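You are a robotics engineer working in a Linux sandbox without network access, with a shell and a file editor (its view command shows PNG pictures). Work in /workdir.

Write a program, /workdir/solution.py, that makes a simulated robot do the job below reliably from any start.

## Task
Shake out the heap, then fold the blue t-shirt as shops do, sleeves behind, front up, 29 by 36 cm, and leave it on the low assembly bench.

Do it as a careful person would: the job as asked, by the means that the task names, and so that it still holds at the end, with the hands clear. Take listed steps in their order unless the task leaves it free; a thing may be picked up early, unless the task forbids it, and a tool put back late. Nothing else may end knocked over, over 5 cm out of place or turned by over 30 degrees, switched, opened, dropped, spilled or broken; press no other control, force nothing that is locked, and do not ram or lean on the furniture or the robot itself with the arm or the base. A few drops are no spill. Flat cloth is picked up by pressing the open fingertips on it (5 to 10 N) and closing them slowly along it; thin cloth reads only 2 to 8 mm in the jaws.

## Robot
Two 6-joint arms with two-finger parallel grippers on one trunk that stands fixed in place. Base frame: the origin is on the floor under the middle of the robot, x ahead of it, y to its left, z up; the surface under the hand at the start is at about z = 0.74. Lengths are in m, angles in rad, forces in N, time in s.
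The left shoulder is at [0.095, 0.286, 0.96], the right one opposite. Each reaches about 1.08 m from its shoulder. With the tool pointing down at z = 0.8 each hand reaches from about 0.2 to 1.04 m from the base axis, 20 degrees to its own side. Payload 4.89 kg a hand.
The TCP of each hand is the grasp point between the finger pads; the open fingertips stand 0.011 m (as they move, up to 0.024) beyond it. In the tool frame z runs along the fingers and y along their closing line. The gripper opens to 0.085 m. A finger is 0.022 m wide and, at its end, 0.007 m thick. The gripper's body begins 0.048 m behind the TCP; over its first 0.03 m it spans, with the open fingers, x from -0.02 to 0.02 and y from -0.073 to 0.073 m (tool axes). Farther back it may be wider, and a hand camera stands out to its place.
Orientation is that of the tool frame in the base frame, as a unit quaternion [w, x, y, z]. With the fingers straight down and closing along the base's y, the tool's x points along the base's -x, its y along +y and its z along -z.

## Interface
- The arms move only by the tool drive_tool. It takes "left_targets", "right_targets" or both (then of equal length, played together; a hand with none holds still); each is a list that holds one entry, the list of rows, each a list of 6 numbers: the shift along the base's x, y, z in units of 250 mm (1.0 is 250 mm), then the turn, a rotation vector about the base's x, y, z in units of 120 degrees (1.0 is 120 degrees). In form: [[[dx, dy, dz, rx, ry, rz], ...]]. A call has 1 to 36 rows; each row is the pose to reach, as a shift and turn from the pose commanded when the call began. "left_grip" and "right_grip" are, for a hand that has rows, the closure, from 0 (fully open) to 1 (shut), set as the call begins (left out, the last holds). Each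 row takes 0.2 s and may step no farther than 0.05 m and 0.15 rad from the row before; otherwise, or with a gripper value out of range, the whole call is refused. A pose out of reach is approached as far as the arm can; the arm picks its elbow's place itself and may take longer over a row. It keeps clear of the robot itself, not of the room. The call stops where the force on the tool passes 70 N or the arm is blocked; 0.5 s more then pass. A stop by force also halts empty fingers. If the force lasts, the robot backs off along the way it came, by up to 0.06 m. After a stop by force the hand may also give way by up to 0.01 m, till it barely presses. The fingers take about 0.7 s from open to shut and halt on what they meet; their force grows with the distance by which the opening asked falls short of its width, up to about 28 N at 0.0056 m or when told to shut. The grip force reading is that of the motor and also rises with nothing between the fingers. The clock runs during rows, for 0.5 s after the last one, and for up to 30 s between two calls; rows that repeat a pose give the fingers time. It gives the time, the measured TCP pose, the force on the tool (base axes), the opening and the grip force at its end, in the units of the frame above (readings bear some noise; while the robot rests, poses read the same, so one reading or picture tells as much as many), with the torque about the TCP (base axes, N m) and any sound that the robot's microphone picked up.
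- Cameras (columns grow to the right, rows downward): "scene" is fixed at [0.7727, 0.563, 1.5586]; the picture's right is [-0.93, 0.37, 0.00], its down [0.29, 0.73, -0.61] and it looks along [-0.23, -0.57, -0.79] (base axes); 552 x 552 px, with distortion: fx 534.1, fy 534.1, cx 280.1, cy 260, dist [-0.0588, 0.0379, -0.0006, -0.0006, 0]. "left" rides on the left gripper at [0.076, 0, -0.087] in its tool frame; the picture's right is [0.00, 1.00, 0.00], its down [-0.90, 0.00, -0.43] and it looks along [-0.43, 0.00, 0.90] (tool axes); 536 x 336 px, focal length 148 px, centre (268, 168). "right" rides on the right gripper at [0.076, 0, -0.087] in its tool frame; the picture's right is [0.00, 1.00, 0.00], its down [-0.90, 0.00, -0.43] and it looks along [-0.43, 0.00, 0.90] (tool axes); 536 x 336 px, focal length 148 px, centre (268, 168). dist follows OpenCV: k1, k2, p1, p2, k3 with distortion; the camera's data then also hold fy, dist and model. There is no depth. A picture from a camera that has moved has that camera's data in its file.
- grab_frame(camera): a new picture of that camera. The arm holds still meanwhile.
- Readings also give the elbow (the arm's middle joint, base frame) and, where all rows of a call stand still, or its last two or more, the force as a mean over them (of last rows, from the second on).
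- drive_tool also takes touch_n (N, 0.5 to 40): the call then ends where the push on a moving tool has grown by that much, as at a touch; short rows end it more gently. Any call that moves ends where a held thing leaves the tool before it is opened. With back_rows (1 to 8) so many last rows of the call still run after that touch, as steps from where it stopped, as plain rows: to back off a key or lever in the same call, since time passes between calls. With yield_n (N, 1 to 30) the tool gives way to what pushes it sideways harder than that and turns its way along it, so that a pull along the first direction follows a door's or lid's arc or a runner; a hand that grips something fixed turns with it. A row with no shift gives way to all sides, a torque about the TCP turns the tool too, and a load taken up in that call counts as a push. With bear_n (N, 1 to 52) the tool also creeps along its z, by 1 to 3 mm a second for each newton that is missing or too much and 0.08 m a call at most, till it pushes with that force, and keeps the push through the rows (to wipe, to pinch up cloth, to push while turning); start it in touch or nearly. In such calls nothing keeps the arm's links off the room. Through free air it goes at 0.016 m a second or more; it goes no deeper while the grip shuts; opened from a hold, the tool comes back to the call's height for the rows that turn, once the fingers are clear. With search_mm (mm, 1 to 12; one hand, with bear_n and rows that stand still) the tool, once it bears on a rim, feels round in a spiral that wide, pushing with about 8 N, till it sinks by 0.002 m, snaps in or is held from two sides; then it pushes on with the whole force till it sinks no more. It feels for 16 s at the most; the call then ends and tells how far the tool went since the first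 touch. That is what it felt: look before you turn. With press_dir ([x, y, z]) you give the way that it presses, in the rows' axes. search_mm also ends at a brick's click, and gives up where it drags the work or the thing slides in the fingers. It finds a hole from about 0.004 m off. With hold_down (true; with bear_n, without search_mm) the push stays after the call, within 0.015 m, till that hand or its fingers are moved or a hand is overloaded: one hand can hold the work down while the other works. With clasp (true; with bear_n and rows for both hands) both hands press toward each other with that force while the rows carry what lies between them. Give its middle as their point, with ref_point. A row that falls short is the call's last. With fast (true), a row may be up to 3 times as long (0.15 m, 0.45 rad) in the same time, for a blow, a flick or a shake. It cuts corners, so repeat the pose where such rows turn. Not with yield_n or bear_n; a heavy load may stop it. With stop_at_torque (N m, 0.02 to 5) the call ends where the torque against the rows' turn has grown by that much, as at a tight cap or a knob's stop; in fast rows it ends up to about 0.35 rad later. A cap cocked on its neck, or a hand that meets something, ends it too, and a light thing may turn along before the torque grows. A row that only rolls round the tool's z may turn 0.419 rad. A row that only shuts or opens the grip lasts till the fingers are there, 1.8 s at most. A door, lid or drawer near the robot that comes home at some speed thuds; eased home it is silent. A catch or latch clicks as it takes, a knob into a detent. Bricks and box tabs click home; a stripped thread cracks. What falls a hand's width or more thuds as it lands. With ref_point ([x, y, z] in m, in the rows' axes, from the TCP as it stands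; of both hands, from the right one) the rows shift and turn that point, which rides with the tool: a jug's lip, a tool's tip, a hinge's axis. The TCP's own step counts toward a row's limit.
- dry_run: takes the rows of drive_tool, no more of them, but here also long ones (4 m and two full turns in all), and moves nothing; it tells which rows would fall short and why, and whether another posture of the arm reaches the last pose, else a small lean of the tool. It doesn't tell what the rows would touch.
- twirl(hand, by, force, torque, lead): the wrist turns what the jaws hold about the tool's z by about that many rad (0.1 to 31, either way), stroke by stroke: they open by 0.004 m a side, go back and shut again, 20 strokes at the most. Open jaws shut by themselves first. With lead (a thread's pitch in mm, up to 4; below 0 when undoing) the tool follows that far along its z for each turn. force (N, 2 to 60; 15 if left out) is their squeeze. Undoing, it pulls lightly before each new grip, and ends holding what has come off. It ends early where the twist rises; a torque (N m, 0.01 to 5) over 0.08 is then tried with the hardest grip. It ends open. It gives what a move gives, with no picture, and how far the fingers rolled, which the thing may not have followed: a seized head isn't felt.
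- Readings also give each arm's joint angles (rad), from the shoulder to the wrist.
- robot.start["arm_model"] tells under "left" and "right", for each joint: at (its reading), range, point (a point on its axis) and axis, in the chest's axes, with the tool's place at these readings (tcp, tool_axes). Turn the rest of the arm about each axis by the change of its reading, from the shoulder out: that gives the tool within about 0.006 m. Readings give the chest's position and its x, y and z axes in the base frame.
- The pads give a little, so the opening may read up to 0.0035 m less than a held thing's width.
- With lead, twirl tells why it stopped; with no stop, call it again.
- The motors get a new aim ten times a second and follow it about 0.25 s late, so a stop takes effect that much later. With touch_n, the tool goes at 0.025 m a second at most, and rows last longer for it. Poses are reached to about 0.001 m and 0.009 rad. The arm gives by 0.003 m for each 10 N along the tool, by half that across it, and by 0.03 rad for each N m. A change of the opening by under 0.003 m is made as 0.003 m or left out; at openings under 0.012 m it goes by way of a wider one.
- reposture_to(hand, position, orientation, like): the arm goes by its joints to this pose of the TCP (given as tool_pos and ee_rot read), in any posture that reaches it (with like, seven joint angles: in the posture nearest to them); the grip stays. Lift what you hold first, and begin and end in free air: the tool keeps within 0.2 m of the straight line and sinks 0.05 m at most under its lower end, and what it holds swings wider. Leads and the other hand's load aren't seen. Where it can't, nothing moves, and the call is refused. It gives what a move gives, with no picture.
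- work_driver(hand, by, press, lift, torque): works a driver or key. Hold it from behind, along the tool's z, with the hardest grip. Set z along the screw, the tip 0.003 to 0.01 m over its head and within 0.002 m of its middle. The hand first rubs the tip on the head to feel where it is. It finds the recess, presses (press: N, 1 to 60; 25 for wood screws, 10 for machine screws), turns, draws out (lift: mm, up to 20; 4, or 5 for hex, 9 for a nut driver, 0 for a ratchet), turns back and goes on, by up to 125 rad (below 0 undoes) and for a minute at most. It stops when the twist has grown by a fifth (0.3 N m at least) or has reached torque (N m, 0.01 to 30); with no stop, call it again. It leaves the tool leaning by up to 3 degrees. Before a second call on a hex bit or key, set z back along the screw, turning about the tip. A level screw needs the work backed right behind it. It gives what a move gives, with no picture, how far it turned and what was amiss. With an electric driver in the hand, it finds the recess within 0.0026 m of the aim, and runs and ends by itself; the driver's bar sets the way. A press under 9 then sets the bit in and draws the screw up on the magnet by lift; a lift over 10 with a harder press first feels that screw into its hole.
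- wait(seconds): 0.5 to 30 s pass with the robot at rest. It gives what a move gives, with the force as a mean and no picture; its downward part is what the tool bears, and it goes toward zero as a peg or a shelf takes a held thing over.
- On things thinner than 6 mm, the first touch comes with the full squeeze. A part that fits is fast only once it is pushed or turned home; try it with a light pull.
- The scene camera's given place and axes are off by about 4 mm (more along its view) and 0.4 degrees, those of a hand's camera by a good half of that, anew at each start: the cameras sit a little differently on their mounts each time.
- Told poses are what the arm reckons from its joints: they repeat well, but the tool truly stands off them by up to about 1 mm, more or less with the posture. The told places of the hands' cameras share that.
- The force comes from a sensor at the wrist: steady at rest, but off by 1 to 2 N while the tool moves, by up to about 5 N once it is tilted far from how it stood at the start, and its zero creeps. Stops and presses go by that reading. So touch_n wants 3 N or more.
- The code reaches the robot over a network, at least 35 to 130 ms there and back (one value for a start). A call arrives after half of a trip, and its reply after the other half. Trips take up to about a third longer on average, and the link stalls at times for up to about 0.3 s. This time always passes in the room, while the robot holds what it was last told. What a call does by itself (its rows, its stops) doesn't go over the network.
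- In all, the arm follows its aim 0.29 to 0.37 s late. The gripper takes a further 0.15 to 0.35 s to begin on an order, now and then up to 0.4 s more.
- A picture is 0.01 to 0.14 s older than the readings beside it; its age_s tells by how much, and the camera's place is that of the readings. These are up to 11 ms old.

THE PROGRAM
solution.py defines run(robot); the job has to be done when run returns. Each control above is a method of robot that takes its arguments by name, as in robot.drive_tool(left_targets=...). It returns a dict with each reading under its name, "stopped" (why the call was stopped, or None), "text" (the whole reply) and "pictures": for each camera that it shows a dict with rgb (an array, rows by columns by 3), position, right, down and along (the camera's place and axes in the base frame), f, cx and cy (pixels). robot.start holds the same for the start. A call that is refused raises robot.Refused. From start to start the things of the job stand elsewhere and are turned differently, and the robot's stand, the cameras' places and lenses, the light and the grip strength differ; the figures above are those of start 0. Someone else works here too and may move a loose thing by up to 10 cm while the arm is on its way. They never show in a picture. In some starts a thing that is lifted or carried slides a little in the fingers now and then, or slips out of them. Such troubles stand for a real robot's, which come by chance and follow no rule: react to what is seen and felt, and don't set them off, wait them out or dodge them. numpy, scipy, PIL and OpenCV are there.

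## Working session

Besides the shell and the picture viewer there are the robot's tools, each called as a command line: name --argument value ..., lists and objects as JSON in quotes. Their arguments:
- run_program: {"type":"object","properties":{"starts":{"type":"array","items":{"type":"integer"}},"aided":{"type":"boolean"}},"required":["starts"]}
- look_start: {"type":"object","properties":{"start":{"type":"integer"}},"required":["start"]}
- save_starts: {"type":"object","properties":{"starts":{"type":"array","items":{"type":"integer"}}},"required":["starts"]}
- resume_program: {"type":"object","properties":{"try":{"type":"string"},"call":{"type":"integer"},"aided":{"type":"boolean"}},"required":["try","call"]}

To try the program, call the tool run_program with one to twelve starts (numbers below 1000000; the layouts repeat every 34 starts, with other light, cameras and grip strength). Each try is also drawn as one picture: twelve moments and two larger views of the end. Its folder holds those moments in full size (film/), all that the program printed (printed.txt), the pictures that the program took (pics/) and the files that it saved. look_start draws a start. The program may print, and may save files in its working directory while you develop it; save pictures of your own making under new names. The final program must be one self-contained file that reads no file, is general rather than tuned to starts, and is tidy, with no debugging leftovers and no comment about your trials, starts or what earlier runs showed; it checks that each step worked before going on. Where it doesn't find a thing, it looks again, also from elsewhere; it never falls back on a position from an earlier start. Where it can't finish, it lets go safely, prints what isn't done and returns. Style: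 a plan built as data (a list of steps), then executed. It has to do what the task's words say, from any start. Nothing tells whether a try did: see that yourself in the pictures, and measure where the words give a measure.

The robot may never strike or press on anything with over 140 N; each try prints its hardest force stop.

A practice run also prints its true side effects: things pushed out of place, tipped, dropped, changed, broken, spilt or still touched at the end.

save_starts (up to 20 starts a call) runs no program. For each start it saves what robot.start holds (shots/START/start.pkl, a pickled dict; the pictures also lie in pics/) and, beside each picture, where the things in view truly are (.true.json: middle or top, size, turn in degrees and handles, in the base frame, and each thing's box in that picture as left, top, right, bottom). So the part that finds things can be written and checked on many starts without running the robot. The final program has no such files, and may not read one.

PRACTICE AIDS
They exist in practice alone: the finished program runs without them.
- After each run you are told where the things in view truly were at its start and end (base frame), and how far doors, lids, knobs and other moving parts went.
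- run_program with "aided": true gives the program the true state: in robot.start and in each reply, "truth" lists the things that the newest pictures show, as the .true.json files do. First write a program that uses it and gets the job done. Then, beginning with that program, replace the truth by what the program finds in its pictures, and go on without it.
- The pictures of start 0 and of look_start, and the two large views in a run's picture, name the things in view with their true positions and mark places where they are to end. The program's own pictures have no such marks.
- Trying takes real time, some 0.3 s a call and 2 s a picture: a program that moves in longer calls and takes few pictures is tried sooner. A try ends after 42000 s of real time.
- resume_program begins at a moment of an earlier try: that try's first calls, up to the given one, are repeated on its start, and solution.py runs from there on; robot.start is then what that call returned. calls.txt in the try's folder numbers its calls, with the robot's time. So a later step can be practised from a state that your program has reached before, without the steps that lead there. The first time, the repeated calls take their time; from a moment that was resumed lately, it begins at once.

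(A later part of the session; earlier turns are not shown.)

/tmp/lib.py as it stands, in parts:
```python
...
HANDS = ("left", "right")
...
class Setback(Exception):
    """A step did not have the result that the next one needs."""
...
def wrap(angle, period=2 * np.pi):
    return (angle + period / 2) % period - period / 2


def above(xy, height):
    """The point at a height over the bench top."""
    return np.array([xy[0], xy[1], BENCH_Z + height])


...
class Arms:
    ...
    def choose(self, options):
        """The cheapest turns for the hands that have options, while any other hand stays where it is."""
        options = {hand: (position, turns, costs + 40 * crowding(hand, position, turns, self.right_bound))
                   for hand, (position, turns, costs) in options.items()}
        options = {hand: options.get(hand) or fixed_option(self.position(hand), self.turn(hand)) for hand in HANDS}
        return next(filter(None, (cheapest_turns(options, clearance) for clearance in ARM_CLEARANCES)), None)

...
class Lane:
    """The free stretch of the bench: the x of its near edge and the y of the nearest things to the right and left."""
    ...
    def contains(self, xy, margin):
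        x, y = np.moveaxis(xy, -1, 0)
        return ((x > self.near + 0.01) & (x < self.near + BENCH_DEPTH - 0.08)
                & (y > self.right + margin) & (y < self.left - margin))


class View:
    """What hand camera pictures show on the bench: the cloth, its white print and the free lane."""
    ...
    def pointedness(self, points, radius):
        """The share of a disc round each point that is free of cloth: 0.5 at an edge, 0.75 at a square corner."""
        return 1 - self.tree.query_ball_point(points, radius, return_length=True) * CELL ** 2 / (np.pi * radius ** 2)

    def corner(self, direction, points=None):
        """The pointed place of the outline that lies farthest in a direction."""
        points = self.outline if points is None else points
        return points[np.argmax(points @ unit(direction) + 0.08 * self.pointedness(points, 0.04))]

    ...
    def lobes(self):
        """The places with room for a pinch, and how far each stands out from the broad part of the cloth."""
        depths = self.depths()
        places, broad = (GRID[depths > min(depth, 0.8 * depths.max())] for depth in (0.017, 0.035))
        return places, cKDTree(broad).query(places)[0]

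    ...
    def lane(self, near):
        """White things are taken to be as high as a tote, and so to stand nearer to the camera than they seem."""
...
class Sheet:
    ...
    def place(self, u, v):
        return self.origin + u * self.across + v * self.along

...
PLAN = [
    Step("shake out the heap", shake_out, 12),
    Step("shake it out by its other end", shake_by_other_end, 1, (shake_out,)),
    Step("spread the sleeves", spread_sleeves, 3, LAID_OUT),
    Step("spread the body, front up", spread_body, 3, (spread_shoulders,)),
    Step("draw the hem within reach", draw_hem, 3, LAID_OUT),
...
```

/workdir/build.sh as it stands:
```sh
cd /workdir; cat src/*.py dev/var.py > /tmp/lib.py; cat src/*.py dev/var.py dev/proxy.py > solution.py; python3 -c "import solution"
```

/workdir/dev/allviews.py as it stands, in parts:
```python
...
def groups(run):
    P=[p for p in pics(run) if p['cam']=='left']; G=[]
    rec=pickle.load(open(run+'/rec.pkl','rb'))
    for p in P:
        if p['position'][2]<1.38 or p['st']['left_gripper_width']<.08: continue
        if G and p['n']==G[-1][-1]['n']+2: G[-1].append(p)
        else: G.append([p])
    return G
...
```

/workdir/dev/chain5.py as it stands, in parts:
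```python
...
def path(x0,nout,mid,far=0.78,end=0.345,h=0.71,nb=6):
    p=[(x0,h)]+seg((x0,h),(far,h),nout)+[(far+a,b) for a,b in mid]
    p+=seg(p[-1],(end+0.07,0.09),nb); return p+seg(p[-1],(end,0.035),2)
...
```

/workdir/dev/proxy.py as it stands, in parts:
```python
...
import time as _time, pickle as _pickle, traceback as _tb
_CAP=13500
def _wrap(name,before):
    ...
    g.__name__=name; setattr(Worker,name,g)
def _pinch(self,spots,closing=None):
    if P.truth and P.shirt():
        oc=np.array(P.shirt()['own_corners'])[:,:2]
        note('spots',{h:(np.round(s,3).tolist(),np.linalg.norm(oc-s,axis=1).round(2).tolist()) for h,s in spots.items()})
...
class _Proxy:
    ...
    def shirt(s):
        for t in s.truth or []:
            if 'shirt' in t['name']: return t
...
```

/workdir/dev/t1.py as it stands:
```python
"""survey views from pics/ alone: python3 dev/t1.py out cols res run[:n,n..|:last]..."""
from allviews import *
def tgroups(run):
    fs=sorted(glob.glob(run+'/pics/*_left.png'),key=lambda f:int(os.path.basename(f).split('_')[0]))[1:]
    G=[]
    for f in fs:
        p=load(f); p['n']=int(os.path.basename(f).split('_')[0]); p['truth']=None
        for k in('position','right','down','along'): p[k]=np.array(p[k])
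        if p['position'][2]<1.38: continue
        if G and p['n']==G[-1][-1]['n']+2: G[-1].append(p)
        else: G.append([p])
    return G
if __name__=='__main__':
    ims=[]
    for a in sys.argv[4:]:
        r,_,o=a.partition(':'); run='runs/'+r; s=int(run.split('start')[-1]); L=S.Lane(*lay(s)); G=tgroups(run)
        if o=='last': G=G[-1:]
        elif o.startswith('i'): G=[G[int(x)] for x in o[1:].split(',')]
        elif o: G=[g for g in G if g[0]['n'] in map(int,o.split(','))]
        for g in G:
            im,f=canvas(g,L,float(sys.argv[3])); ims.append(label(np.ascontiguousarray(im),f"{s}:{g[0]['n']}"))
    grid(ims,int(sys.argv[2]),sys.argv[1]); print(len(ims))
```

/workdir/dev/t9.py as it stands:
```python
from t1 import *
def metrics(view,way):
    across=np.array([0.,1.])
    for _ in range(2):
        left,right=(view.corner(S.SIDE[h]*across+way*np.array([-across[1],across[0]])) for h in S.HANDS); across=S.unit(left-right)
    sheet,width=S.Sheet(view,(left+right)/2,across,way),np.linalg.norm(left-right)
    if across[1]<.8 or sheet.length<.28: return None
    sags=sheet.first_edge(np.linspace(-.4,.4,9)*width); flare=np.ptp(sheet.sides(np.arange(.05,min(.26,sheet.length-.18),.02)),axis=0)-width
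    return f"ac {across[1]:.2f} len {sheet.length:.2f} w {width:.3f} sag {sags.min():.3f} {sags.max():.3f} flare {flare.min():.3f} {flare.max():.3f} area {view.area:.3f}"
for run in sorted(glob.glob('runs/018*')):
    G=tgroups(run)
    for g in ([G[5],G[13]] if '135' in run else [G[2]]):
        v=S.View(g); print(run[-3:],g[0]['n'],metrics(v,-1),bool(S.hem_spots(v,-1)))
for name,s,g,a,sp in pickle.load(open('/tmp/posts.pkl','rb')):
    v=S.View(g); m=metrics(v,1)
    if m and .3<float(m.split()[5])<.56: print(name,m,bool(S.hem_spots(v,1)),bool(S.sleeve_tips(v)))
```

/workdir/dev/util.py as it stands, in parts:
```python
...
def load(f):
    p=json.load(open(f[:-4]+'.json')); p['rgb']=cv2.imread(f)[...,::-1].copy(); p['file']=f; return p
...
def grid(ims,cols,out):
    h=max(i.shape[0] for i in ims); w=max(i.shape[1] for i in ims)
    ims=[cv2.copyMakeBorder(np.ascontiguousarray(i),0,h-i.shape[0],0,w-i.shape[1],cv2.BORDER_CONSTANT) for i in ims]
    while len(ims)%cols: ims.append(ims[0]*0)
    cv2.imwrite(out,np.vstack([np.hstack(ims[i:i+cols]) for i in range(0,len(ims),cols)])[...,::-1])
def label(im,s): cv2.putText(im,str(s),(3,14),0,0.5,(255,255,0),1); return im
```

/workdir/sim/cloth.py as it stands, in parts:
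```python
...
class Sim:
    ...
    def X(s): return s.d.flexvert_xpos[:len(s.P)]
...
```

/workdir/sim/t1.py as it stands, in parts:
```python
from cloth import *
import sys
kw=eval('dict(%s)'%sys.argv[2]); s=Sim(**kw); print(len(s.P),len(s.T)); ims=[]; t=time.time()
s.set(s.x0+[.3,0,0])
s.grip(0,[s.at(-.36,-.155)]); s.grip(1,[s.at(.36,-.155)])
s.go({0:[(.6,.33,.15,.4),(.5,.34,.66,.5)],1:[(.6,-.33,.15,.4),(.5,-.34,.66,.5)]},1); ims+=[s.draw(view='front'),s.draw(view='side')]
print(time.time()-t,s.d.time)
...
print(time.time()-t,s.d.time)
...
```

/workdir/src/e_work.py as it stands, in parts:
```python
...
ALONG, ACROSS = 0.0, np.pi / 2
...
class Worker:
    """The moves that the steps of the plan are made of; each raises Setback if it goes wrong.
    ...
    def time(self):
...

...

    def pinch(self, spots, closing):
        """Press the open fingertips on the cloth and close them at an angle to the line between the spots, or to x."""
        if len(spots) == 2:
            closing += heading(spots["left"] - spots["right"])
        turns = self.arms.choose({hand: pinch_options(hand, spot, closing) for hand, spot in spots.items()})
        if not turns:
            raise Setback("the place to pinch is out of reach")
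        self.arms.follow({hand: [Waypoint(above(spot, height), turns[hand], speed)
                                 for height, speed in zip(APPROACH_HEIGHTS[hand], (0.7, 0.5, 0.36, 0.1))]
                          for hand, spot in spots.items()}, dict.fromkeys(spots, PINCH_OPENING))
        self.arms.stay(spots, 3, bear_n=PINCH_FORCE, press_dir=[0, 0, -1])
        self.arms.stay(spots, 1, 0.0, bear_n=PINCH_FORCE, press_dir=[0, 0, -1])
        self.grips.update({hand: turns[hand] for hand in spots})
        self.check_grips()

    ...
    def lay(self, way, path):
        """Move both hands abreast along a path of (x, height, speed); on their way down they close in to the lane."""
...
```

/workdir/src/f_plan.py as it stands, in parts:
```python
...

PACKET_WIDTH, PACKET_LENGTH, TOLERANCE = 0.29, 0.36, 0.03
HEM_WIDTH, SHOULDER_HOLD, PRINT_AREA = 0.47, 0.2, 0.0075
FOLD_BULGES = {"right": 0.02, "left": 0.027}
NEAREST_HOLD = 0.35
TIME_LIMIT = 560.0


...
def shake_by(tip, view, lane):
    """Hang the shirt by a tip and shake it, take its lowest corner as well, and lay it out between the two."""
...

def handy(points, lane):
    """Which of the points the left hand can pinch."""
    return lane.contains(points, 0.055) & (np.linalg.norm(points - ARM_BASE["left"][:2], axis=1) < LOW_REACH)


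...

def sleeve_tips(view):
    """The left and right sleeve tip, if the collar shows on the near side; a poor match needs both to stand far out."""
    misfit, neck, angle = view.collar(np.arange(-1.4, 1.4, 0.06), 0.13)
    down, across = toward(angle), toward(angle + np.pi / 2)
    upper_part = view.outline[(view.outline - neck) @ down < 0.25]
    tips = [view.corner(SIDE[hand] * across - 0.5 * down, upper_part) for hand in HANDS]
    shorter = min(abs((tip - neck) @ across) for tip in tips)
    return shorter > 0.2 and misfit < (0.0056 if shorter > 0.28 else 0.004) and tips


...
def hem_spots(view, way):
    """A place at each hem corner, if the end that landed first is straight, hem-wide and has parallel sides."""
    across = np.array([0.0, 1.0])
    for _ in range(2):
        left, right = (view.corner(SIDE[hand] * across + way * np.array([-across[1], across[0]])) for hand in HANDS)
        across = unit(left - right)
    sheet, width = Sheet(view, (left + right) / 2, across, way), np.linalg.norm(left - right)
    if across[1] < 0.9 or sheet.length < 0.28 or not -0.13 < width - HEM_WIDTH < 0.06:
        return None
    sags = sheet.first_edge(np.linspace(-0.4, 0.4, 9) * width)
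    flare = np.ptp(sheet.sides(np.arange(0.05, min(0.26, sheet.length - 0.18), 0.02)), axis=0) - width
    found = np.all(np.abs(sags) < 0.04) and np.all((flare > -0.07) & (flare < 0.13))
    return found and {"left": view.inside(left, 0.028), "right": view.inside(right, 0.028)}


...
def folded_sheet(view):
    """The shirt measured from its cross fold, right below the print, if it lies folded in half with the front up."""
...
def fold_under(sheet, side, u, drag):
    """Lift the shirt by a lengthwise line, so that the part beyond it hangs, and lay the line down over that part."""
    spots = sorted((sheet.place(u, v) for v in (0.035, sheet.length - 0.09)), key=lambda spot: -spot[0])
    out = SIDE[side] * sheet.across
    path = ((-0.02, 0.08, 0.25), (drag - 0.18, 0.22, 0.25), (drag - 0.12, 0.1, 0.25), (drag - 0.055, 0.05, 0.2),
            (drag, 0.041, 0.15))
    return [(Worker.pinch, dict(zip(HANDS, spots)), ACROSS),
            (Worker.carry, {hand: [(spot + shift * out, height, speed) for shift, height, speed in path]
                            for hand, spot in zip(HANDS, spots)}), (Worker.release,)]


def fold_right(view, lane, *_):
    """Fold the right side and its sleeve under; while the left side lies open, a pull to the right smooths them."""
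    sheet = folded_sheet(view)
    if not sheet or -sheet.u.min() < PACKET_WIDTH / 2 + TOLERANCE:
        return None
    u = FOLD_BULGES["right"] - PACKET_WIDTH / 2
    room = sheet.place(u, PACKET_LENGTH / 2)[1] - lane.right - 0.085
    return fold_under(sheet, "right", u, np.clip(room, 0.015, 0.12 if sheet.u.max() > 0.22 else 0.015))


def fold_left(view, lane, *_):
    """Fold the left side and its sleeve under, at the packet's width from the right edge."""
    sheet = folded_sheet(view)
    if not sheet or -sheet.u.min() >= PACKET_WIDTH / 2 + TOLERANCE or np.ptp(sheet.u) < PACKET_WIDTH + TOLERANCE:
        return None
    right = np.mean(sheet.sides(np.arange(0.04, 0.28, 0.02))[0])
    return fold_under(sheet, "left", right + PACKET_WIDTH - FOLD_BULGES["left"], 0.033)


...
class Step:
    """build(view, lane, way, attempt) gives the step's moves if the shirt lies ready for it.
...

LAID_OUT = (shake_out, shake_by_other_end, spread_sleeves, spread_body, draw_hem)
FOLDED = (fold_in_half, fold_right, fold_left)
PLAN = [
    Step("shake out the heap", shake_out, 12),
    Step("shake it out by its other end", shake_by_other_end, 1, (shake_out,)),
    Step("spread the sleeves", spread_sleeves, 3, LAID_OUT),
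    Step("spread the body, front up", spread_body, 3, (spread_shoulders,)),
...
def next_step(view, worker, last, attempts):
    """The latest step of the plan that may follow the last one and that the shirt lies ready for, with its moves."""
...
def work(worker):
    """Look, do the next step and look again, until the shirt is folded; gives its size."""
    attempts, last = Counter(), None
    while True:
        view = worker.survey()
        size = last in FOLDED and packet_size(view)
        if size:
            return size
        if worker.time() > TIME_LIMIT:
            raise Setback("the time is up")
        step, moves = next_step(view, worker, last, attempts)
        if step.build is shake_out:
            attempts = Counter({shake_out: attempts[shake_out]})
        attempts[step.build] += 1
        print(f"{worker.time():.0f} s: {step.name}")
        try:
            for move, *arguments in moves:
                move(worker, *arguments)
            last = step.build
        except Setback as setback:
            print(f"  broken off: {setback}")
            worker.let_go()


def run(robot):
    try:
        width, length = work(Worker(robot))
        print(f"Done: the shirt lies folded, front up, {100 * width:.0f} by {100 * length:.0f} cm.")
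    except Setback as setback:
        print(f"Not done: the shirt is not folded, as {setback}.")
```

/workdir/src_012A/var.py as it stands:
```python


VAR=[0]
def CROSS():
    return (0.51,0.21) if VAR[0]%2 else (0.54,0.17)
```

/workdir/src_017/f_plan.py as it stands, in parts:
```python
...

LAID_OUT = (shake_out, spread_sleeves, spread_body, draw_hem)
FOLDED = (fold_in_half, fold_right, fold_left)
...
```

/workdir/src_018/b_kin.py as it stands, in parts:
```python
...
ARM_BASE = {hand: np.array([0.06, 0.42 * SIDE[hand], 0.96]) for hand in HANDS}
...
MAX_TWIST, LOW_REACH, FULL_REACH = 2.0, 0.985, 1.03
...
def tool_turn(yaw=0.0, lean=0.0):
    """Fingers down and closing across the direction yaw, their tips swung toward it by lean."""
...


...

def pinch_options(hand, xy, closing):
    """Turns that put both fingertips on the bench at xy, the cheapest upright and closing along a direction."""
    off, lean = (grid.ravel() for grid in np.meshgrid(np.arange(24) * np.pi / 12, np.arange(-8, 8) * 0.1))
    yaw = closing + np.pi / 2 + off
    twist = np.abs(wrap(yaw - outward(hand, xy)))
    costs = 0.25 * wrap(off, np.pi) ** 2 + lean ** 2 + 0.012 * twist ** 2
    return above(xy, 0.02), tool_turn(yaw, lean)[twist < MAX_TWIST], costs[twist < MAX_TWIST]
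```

```bash
cd /workdir; python3 - <<'E'
def sub(p,old,new):
    s=open(p).read(); assert s.count(old)==1,(p,old); open(p,'w').write(s.replace(old,new))
p='src/f_plan.py'; s=open(p).read()
a=s.index('def handy('); b=s.index('def sleeve_tips(')
s=s[:a]+'''def awkwardness(points, lane):
    """For each point: 0 if the left hand pinches it with ease, 1 or more if not at all."""
    reached = lane.contains(points, 0.055) & (np.linalg.norm(points - ARM_BASE["left"][:2], axis=1) < LOW_REACH)
    return np.maximum(NEAREST_HOLD - points[:, 0], 0) + ~reached


def lobe_tip(view, lane, tips):
    """The end of a heap's longest narrow lobe."""
    places, lengths = view.lobes()
    end = places[np.argmax(lengths - awkwardness(places, lane))]
    tips = tips[np.argsort(np.linalg.norm(tips - end, axis=1))[:16]]
    return tips[np.argmax(view.pointedness(tips, 0.06))]


def armpit_tip(view, lane, tips):
    """The corner that lies a sleeve's length from the deepest notch in the outline."""
    notch = view.outline[np.argmin(view.pointedness(view.outline, 0.05))]
    misplaced = np.abs(np.linalg.norm(tips - notch, axis=1) - 0.07)
    return tips[np.argmax(view.pointedness(tips, 0.04) - misplaced - 2 * awkwardness(tips, lane))]


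def shake_out(view, lane, way, attempt):
    """Shake the shirt by what is likely a sleeve; if it is folded, and now and then, by the end that landed first."""
    tips = view.outline[awkwardness(view.outline, lane) < 1]
    if not len(tips):
        return None
    if attempt % 4 == 3 or view.area > HEAP_AREA and folded_sheet(view):
        return shake_by(view.corner([-way, 0], tips), view, lane)
    return shake_by((armpit_tip if view.area > HEAP_AREA else lobe_tip)(view, lane, tips), view, lane)


'''+s[b:]
open(p,'w').write(s)
sub(p,'''PACKET_WIDTH, PACKET_LENGTH, TOLERANCE = 0.29, 0.36, 0.03
HEM_WIDTH, SHOULDER_HOLD, PRINT_AREA = 0.47, 0.2, 0.0075
FOLD_BULGES = {"right": 0.02, "left": 0.027}
NEAREST_HOLD = 0.35
TIME_LIMIT = 560.0
''','''PACKET_WIDTH, PACKET_LENGTH, TOLERANCE = 0.29, 0.36, 0.03
HEM_WIDTH, SHOULDER_HOLD, PRINT_AREA, HEAP_AREA = 0.47, 0.2, 0.0075, 0.08
FOLD_BULGES, LEAST_OVERHANG = {"right": 0.02, "left": 0.027}, 0.06
NEAREST_HOLD = 0.35
LAST_SHAKE_OUT, LAST_UNFOLDING = 600.0, 450.0
''')
sub(p,'''    found = np.all(np.abs(sags) < 0.04) and np.all((flare > -0.07) & (flare < 0.13))
''','''    straight = np.all(np.abs(sags) < (0.075 if np.all(np.abs(flare) < 0.05) else 0.04))
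    found = straight and np.all((flare > -0.07) & (flare < 0.13))
''')
sub(p,'''    return [(Worker.pinch, dict(zip(HANDS, spots)), ACROSS),''','''    return [(Worker.pinch, dict(zip(HANDS, spots)), ACROSS, np.radians(20)),''')
sub(p,'''    """Fold the right side and its sleeve under; while the left side lies open, a pull to the right smooths them."""
    sheet = folded_sheet(view)
    if not sheet or -sheet.u.min() < PACKET_WIDTH / 2 + TOLERANCE:
        return None
    u = FOLD_BULGES["right"] - PACKET_WIDTH / 2
    room = sheet.place(u, PACKET_LENGTH / 2)[1] - lane.right - 0.085
    return fold_under(sheet, "right", u, np.clip(room, 0.015, 0.12 if sheet.u.max() > 0.22 else 0.015))
''','''    """Fold the right side and its sleeve under; a pull to the right smooths an open left side and brings it near."""
    sheet = folded_sheet(view)
    if not sheet or -sheet.u.min() < PACKET_WIDTH / 2 + LEAST_OVERHANG:
        return None
    u = FOLD_BULGES["right"] - PACKET_WIDTH / 2
    y = sheet.place(u, PACKET_LENGTH / 2)[1]
    pull = min(max(y - 0.18, 0.1), y - lane.right - 0.055) if sheet.u.max() > 0.22 else 0.0
    return fold_under(sheet, "right", u, max(pull, 0.015))
''')
sub(p,'''    if not sheet or -sheet.u.min() >= PACKET_WIDTH / 2 + TOLERANCE or np.ptp(sheet.u) < PACKET_WIDTH + TOLERANCE:
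        return None
''','''    if not sheet or not -sheet.u.min() - PACKET_WIDTH / 2 < LEAST_OVERHANG < np.ptp(sheet.u) - PACKET_WIDTH:
        return None
''')
sub(p,'shake_out, shake_by_other_end, spread','shake_out, spread')
sub(p,'''    Step("shake it out by its other end", shake_by_other_end, 1, (shake_out,)),
''','')
sub(p,'Step("shake out the heap", shake_out, 12)','Step("shake out the heap", shake_out, 16)')
sub(p,'''        if worker.time() > TIME_LIMIT:
            raise Setback("the time is up")
        step, moves = next_step(view, worker, last, attempts)
        if step.build is shake_out:
''','''        step, moves = next_step(view, worker, last, attempts)
        if step.build is shake_out:
            if worker.time() > (LAST_UNFOLDING if last in FOLDED else LAST_SHAKE_OUT):
                raise Setback("no time is left to begin anew")
''')
sub(p,'the shirt is not folded, as {setback}.','the shirt is not folded to its size, front up, since {setback}.')
sub('src/b_kin.py','''def pinch_options(hand, xy, closing):
    """Turns that put both fingertips on the bench at xy, the cheapest upright and closing along a direction."""''','''def pinch_options(hand, xy, closing, leeway):
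    """Turns that put both fingertips on the bench at xy and close within leeway of a direction, upright if possible."""''')
sub('src/b_kin.py','''    return above(xy, 0.02), tool_turn(yaw, lean)[twist < MAX_TWIST], costs[twist < MAX_TWIST]
''','''    allowed = (twist < MAX_TWIST) & (np.abs(wrap(off, np.pi)) < leeway)
    return above(xy, 0.02), tool_turn(yaw, lean)[allowed], costs[allowed]
''')
sub('src/e_work.py','def pinch(self, spots, closing):','def pinch(self, spots, closing, leeway=np.pi):')
sub('src/e_work.py','''        turns = self.arms.choose({hand: pinch_options(hand, spot, closing) for hand, spot in spots.items()})
        if not turns:
''','''        for angle in (leeway, 2 * leeway, np.pi):
            turns = self.arms.choose({hand: pinch_options(hand, spot, closing, angle) for hand, spot in spots.items()})
            if turns:
                break
        else:
''')
sub('dev/proxy.py','def _pinch(self,spots,closing=None):','def _pinch(self,spots,*_):')
E
sh build.sh; awk 'length>120{print FILENAME": "FNR": "length}' src/*.py
cat > dev/t8.py <<'E'
from t1 import *
out=pickle.load(open('/tmp/posts.pkl','rb')); ims=[]
extra=[('018_start135',112),('018_start135',97),('018_start132',96),('018_start132',116),('018_start132',86),('018_start103',96)]
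for r,n in extra: out.append((f'x{r[-3:]}:{n}',int(r[-3:]),[g for g in tgroups('runs/'+r) if g[0]['n']==n][0],None,None))
for name,s,g,a,sp in out:
    v=S.View(g); L=S.Lane(*lay(s))
    if S.hem_spots(v,1): print('hem',name)
    if name[0]!='x' and (S.sleeve_tips(v) or S.hem_spots(v,1)): continue
    c=(v.cells.min(0)+v.cells.max(0))/2
    im,f=top(g[0],c,(.27,.44),.0034,z=.75); x=im.astype(float); im=np.clip((x-x.mean())*1.8+128,0,255).astype(np.uint8); t=g[0]['truth']
    if t:
        for q,c in zip(t['own_corners']+[t['neck']],[(255,0,0)]*2+[(0,255,255)]*2+[(255,255,0)]): cv2.circle(im,f(q),2,c,-1)
    cv2.circle(im,f(S.shake_out(v,L,1,1)[0][1]['left']),4,(255,0,255),-1)
    ims.append(label(im,f'{name} a{v.area:.3f}'))
grid(ims,6,'v/a.png')
print([round(S.View(a).area,3) for n,s,g,a,sp in out if a and a[0]['n']==2])
E
python3 dev/t8.py; python3 dev/t9.py | grep "^135"
```

```text
hem 11/2:74
hem 12/12:23
hem 16/48:157
hem 18/135:82
hem x135:112
hem x135:97
[0.044, 0.043, 0.043, 0.046, 0.047, 0.044, 0.045, 0.044, 0.044, 0.043, 0.047, 0.045, 0.042, 0.043, 0.046, 0.046, 0.045, 0.045, 0.046, 0.043, 0.046, 0.043, 0.045, 0.043, 0.046, 0.043, 0.043, 0.044, 0.046, 0.043, 0.046, 0.043, 0.045, 0.045, 0.045, 0.043, 0.046, 0.043, 0.046, 0.045, 0.046, 0.047, 0.042, 0.043, 0.047, 0.043, 0.045, 0.047]
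135 112 ac 1.00 len 0.50 w 0.445 sag -0.049 -0.020 flare -0.006 0.022 area 0.248 True
135 288 ac 1.00 len 0.50 w 0.452 sag -0.021 -0.009 flare 0.018 0.026 area 0.243 True
```

View /workdir/v/a.png

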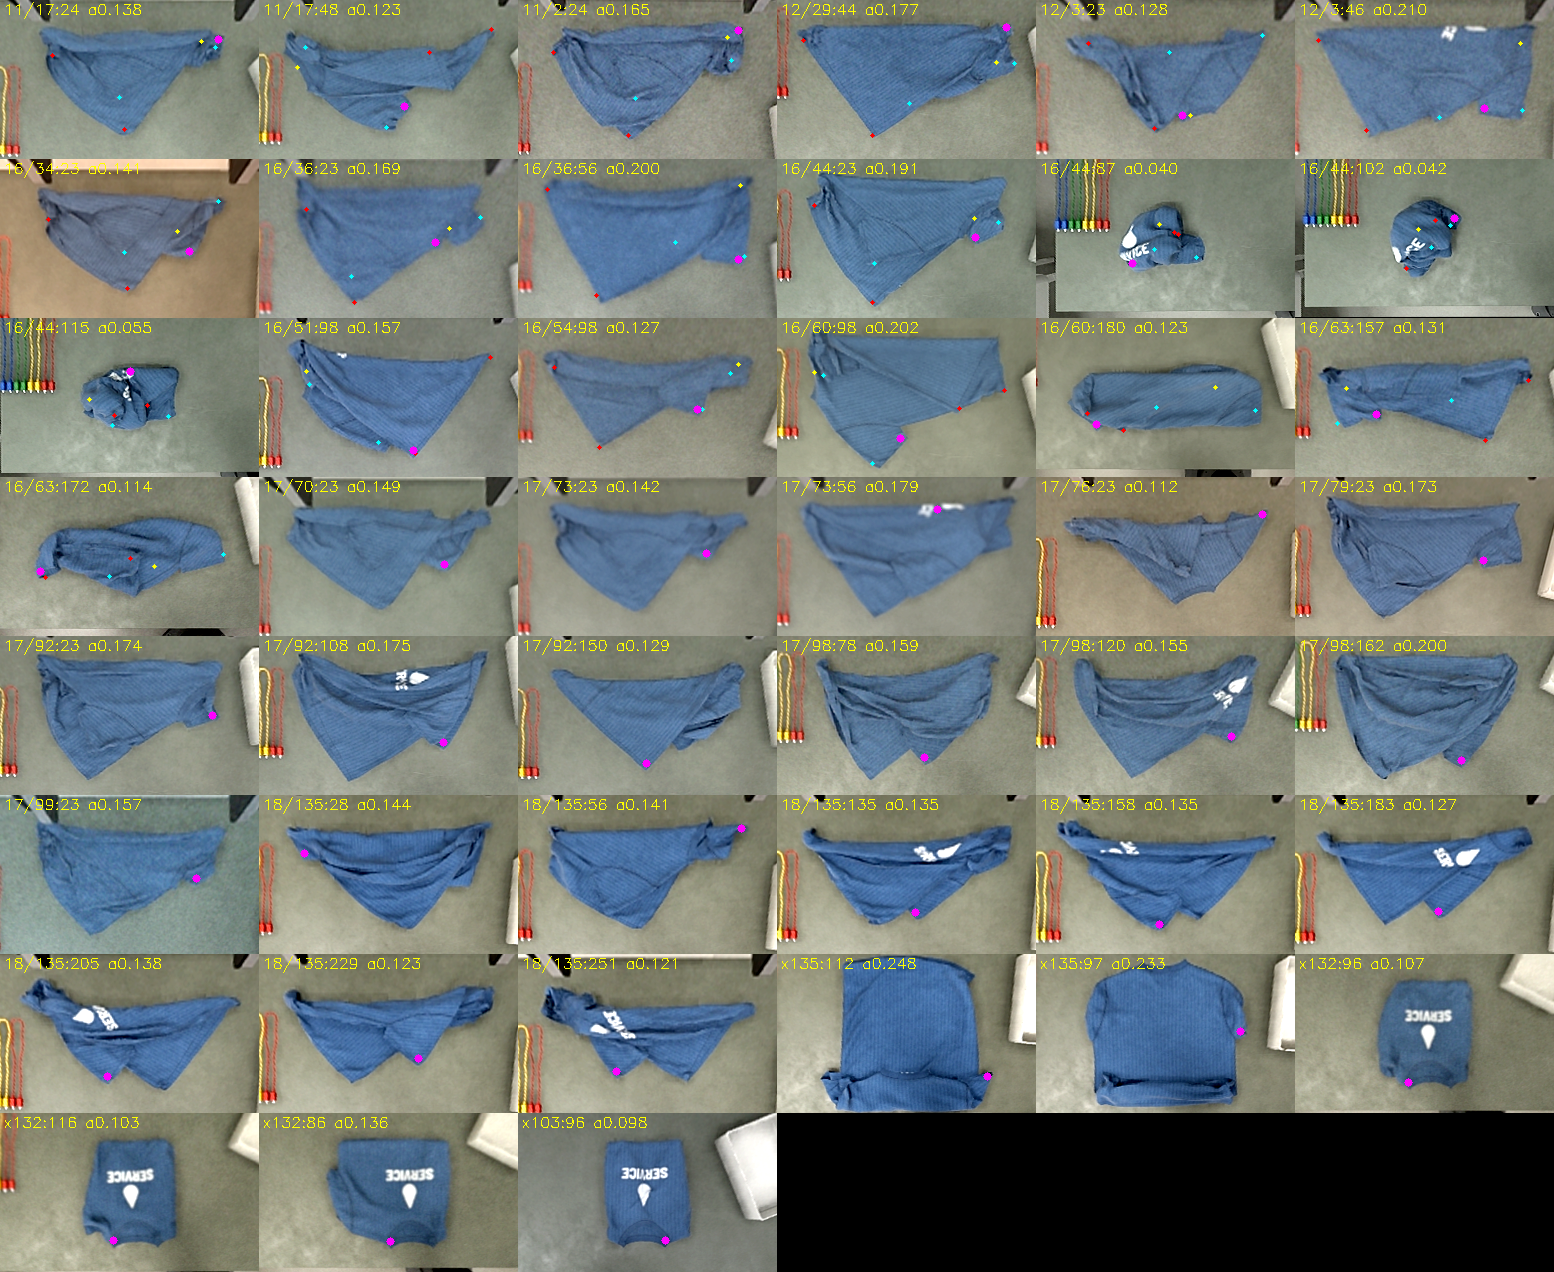

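```bash
cd /workdir; python3 - <<'E'
import json
T={}
for s in range(34):
    th=json.load(open(f'shots/{s}/pics/000_scene.true.json'))['things']
    t=[x for x in th if 'tote' in x['name']][0]; T[s]=[round(v,3) for v in t['middle'][:2]]
open('dev/var.py','w').write('''

# ======== experiment
_TOTES=%r
def _layout():
    t=[x for x in P.start['truth'] if 'tote' in x['name']][0]
    return min(_TOTES,key=lambda s:np.linalg.norm(np.array(_TOTES[s])-t['middle'][:2]))
_state={'packets':0}
_plain_next=next_step
def next_step(view,worker,last,attempts):
    step,moves=_plain_next(view,worker,last,attempts)
    if _layout() in (30,10,29,3): return step,moves
    if last is not None and step.build is not shake_out: print('   reached:',step.name)
    if last is None or step.build is not shake_out:
        if worker.time()>125: raise Setback('the experiment is over')
        tips=view.outline[awkwardness(view.outline,worker.lane)<1]; hem=np.array(P.shirt()['own_corners'])[:2,:2]
        d=np.linalg.norm(tips[:,None]-hem,axis=2).min(1)
        attempts[shake_out]=0; print('   forced hem first')
        return PLAN[0],shake_by(tips[np.argmax(view.pointedness(tips,.04)-4*d)],view,worker.lane)
    if worker.time()>230: raise Setback('the experiment is over')
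    return step,moves
_plain_size=packet_size
def packet_size(view):
    size=_plain_size(view)
    if size and _layout() in (30,3) and not _state['packets']:
        _state['packets']+=1; print('   forced redo of',np.round(size,3)); return None
    return size
'''%T)
import numpy as np
A=np.array(list(T.values())); D=np.linalg.norm(A[:,None]-A,axis=2)+np.eye(34); print([ (s,D[s].min().round(3)) for s in (30,10,29,3)])
E
sed -i 's/_CAP=13500/_CAP=12500/' dev/proxy.py; sh build.sh; cp dev/var.py /tmp/var_019.py; sed -n 1,200p dev/mock1.py | grep -n "other_end\|handy\|TIME_LIMIT"; (time timeout 500 python3 dev/mock1.py 30 10 29 3 32 0) 2>&1 | tail -30
```

```text
30 [0.24 0.15 0.88] _out eves eves eves eves _out _out ders ders half body body body half body body ight left ight left
10 [0.24 0.12 0.93] _out eves eves eves eves _out _out ders ders half body body body half body body ight left ight left
29 [0.34 0.11 0.93] _out eves eves eves eves _out _out ders ders half body _out _out half body body ight left ight left
3 [ 0.24 -0.04  0.83] _out eves eves eves eves _out _out ders ders half body body body half body body ight left ight left
32 [ 0.29 -0.14  0.73] _out eves eves eves eves _out _out ders ders half body body body half body body ight left ight left
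     T:spread row1/4 c=0.335 cr=0.000 l[0.82 0.42 0.72]X r[ 0.82 -0.04  0.72]
0 [ 0.24 -0.11  0.73] _out eves eves eves eves _out _out ders ders half body body body half body body ight left ight left
cpu 10.11611795425415

real	1m0.922s
user	0m59.323s
sys	0m1.341sTraceback (most recent call last):
  File "<stdin>", line 5, in <module>
KeyError: 'middle'
```

```bash
cd /workdir; python3 - <<'E'
import json,pickle
th=json.load(open('shots/3/pics/000_scene.true.json'))['things']; print([t for t in th if 'tote' in t['name']])
rec=pickle.load(open('keep/016_start37/rec.pkl','rb')); print([t for t in rec[0][3]['truth'] if 'tote' in t['name']])
for s in range(34):
    th=json.load(open(f'shots/{s}/pics/000_scene.true.json'))['things']; print(s,len([t for t in th if 'tote' in t['name']]),end='; ')
E
```

```text
[{'name': 'white laundry tote', 'centre': [0.524, -0.147, 0.777], 'size': [0.29, 0.212, 0.075], 'yaw': 178.0, 'tilt': 0, 'foot_top_z': [0.74, 0.815], 'box': [-15, 387, 215, 555]}]
[{'name': 'white laundry tote', 'centre': [0.524, -0.147, 0.777], 'size': [0.29, 0.212, 0.075], 'yaw': 178.0, 'tilt': 0, 'foot_top_z': [0.74, 0.815]}]
0 1; 1 1; 2 1; 3 1; 4 1; 5 1; 6 1; 7 1; 8 1; 9 1; 10 1; 11 1; 12 1; 13 1; 14 1; 15 1; 16 1; 17 1; 18 1; 19 1; 20 1; 21 1; 22 1; 23 1; 24 1; 25 1; 26 1; 27 1; 28 1; 29 1; 30 1; 31 1; 32 1; 33 1; 
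```

```bash
cd /workdir; python3 - <<'E'
import json
T={}
for s in range(34):
    th=json.load(open(f'shots/{s}/pics/000_scene.true.json'))['things']
    t=[x for x in th if 'tote' in x['name']][0]; T[s]=[round(v,3) for v in t['centre'][:2]]
open('dev/var.py','w').write('''

# ======== experiment
_TOTES=%r
def _layout():
    t=[x for x in P.start['truth'] if 'tote' in x['name']][0]
    return min(_TOTES,key=lambda s:np.linalg.norm(np.array(_TOTES[s])-t['centre'][:2]))
_state={'packets':0}
_plain_next=next_step
def next_step(view,worker,last,attempts):
    step,moves=_plain_next(view,worker,last,attempts)
    if _layout() in (30,10,29,3): return step,moves
    if last is not None and step.build is not shake_out: print('   reached:',step.name)
    if last is None or step.build is not shake_out:
        if worker.time()>125: raise Setback('the experiment is over')
        tips=view.outline[awkwardness(view.outline,worker.lane)<1]; hem=np.array(P.shirt()['own_corners'])[:2,:2]
        d=np.linalg.norm(tips[:,None]-hem,axis=2).min(1)
        attempts[shake_out]=0; print('   forced hem first')
        return PLAN[0],shake_by(tips[np.argmax(view.pointedness(tips,.04)-4*d)],view,worker.lane)
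    if worker.time()>230: raise Setback('the experiment is over')
    return step,moves
_plain_size=packet_size
def packet_size(view):
    size=_plain_size(view)
    if size and _layout() in (30,3) and not _state['packets']:
        _state['packets']+=1; print('   forced redo of',np.round(size,3)); return None
    return size
'''%T)
import numpy as np
A=np.array(list(T.values())); D=np.linalg.norm(A[:,None]-A,axis=2)+np.eye(34); print([ (s,D[s].min().round(3)) for s in (30,10,29,3)])
E
sh build.sh; cp dev/var.py /tmp/var_019.py; cat > /tmp/chk.py <<'E'
import sys; sys.path[:0]=['/workdir/dev','/workdir','/tmp']
from t1 import *
import solution as X, collections
rec=pickle.load(open('keep/016_start36/rec.pkl','rb'))
class PP:
    start=rec[0][3]; truth=rec[0][3]['truth']
    def shirt(s): return [t for t in s.truth if 'shirt' in t['name']][0]
X.P=PP(); X.note=print
g=groups('keep/016_start36')[0]; v=X.View(g)
class W:
    lane=X.Lane(*lay(36)); way=1
    def time(s): return 2
st,mv=X.next_step(v,W(),None,collections.Counter()); print(X._layout(),st.name,mv[0],X.P.shirt()['own_corners'])
E
python3 /tmp/chk.py
```

```text
[(30, np.float64(0.031)), (10, np.float64(0.035)), (29, np.float64(0.031)), (3, np.float64(0.01))]
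   forced hem first
STEP shake out the heap [0.235 0.011 0.83 ] area 0.043 print None way 1
2 shake out the heap (<function _wrap.<locals>.g at 0x7f6f0f39fce0>, {'left': array([0.40459918, 0.33496185])}, 1.9679220726032252) [[0.396, 0.333, 0.742], [0.431, 0.313, 0.742], [0.399, 0.185, 0.755], [0.41, 0.243, 0.742]]
```

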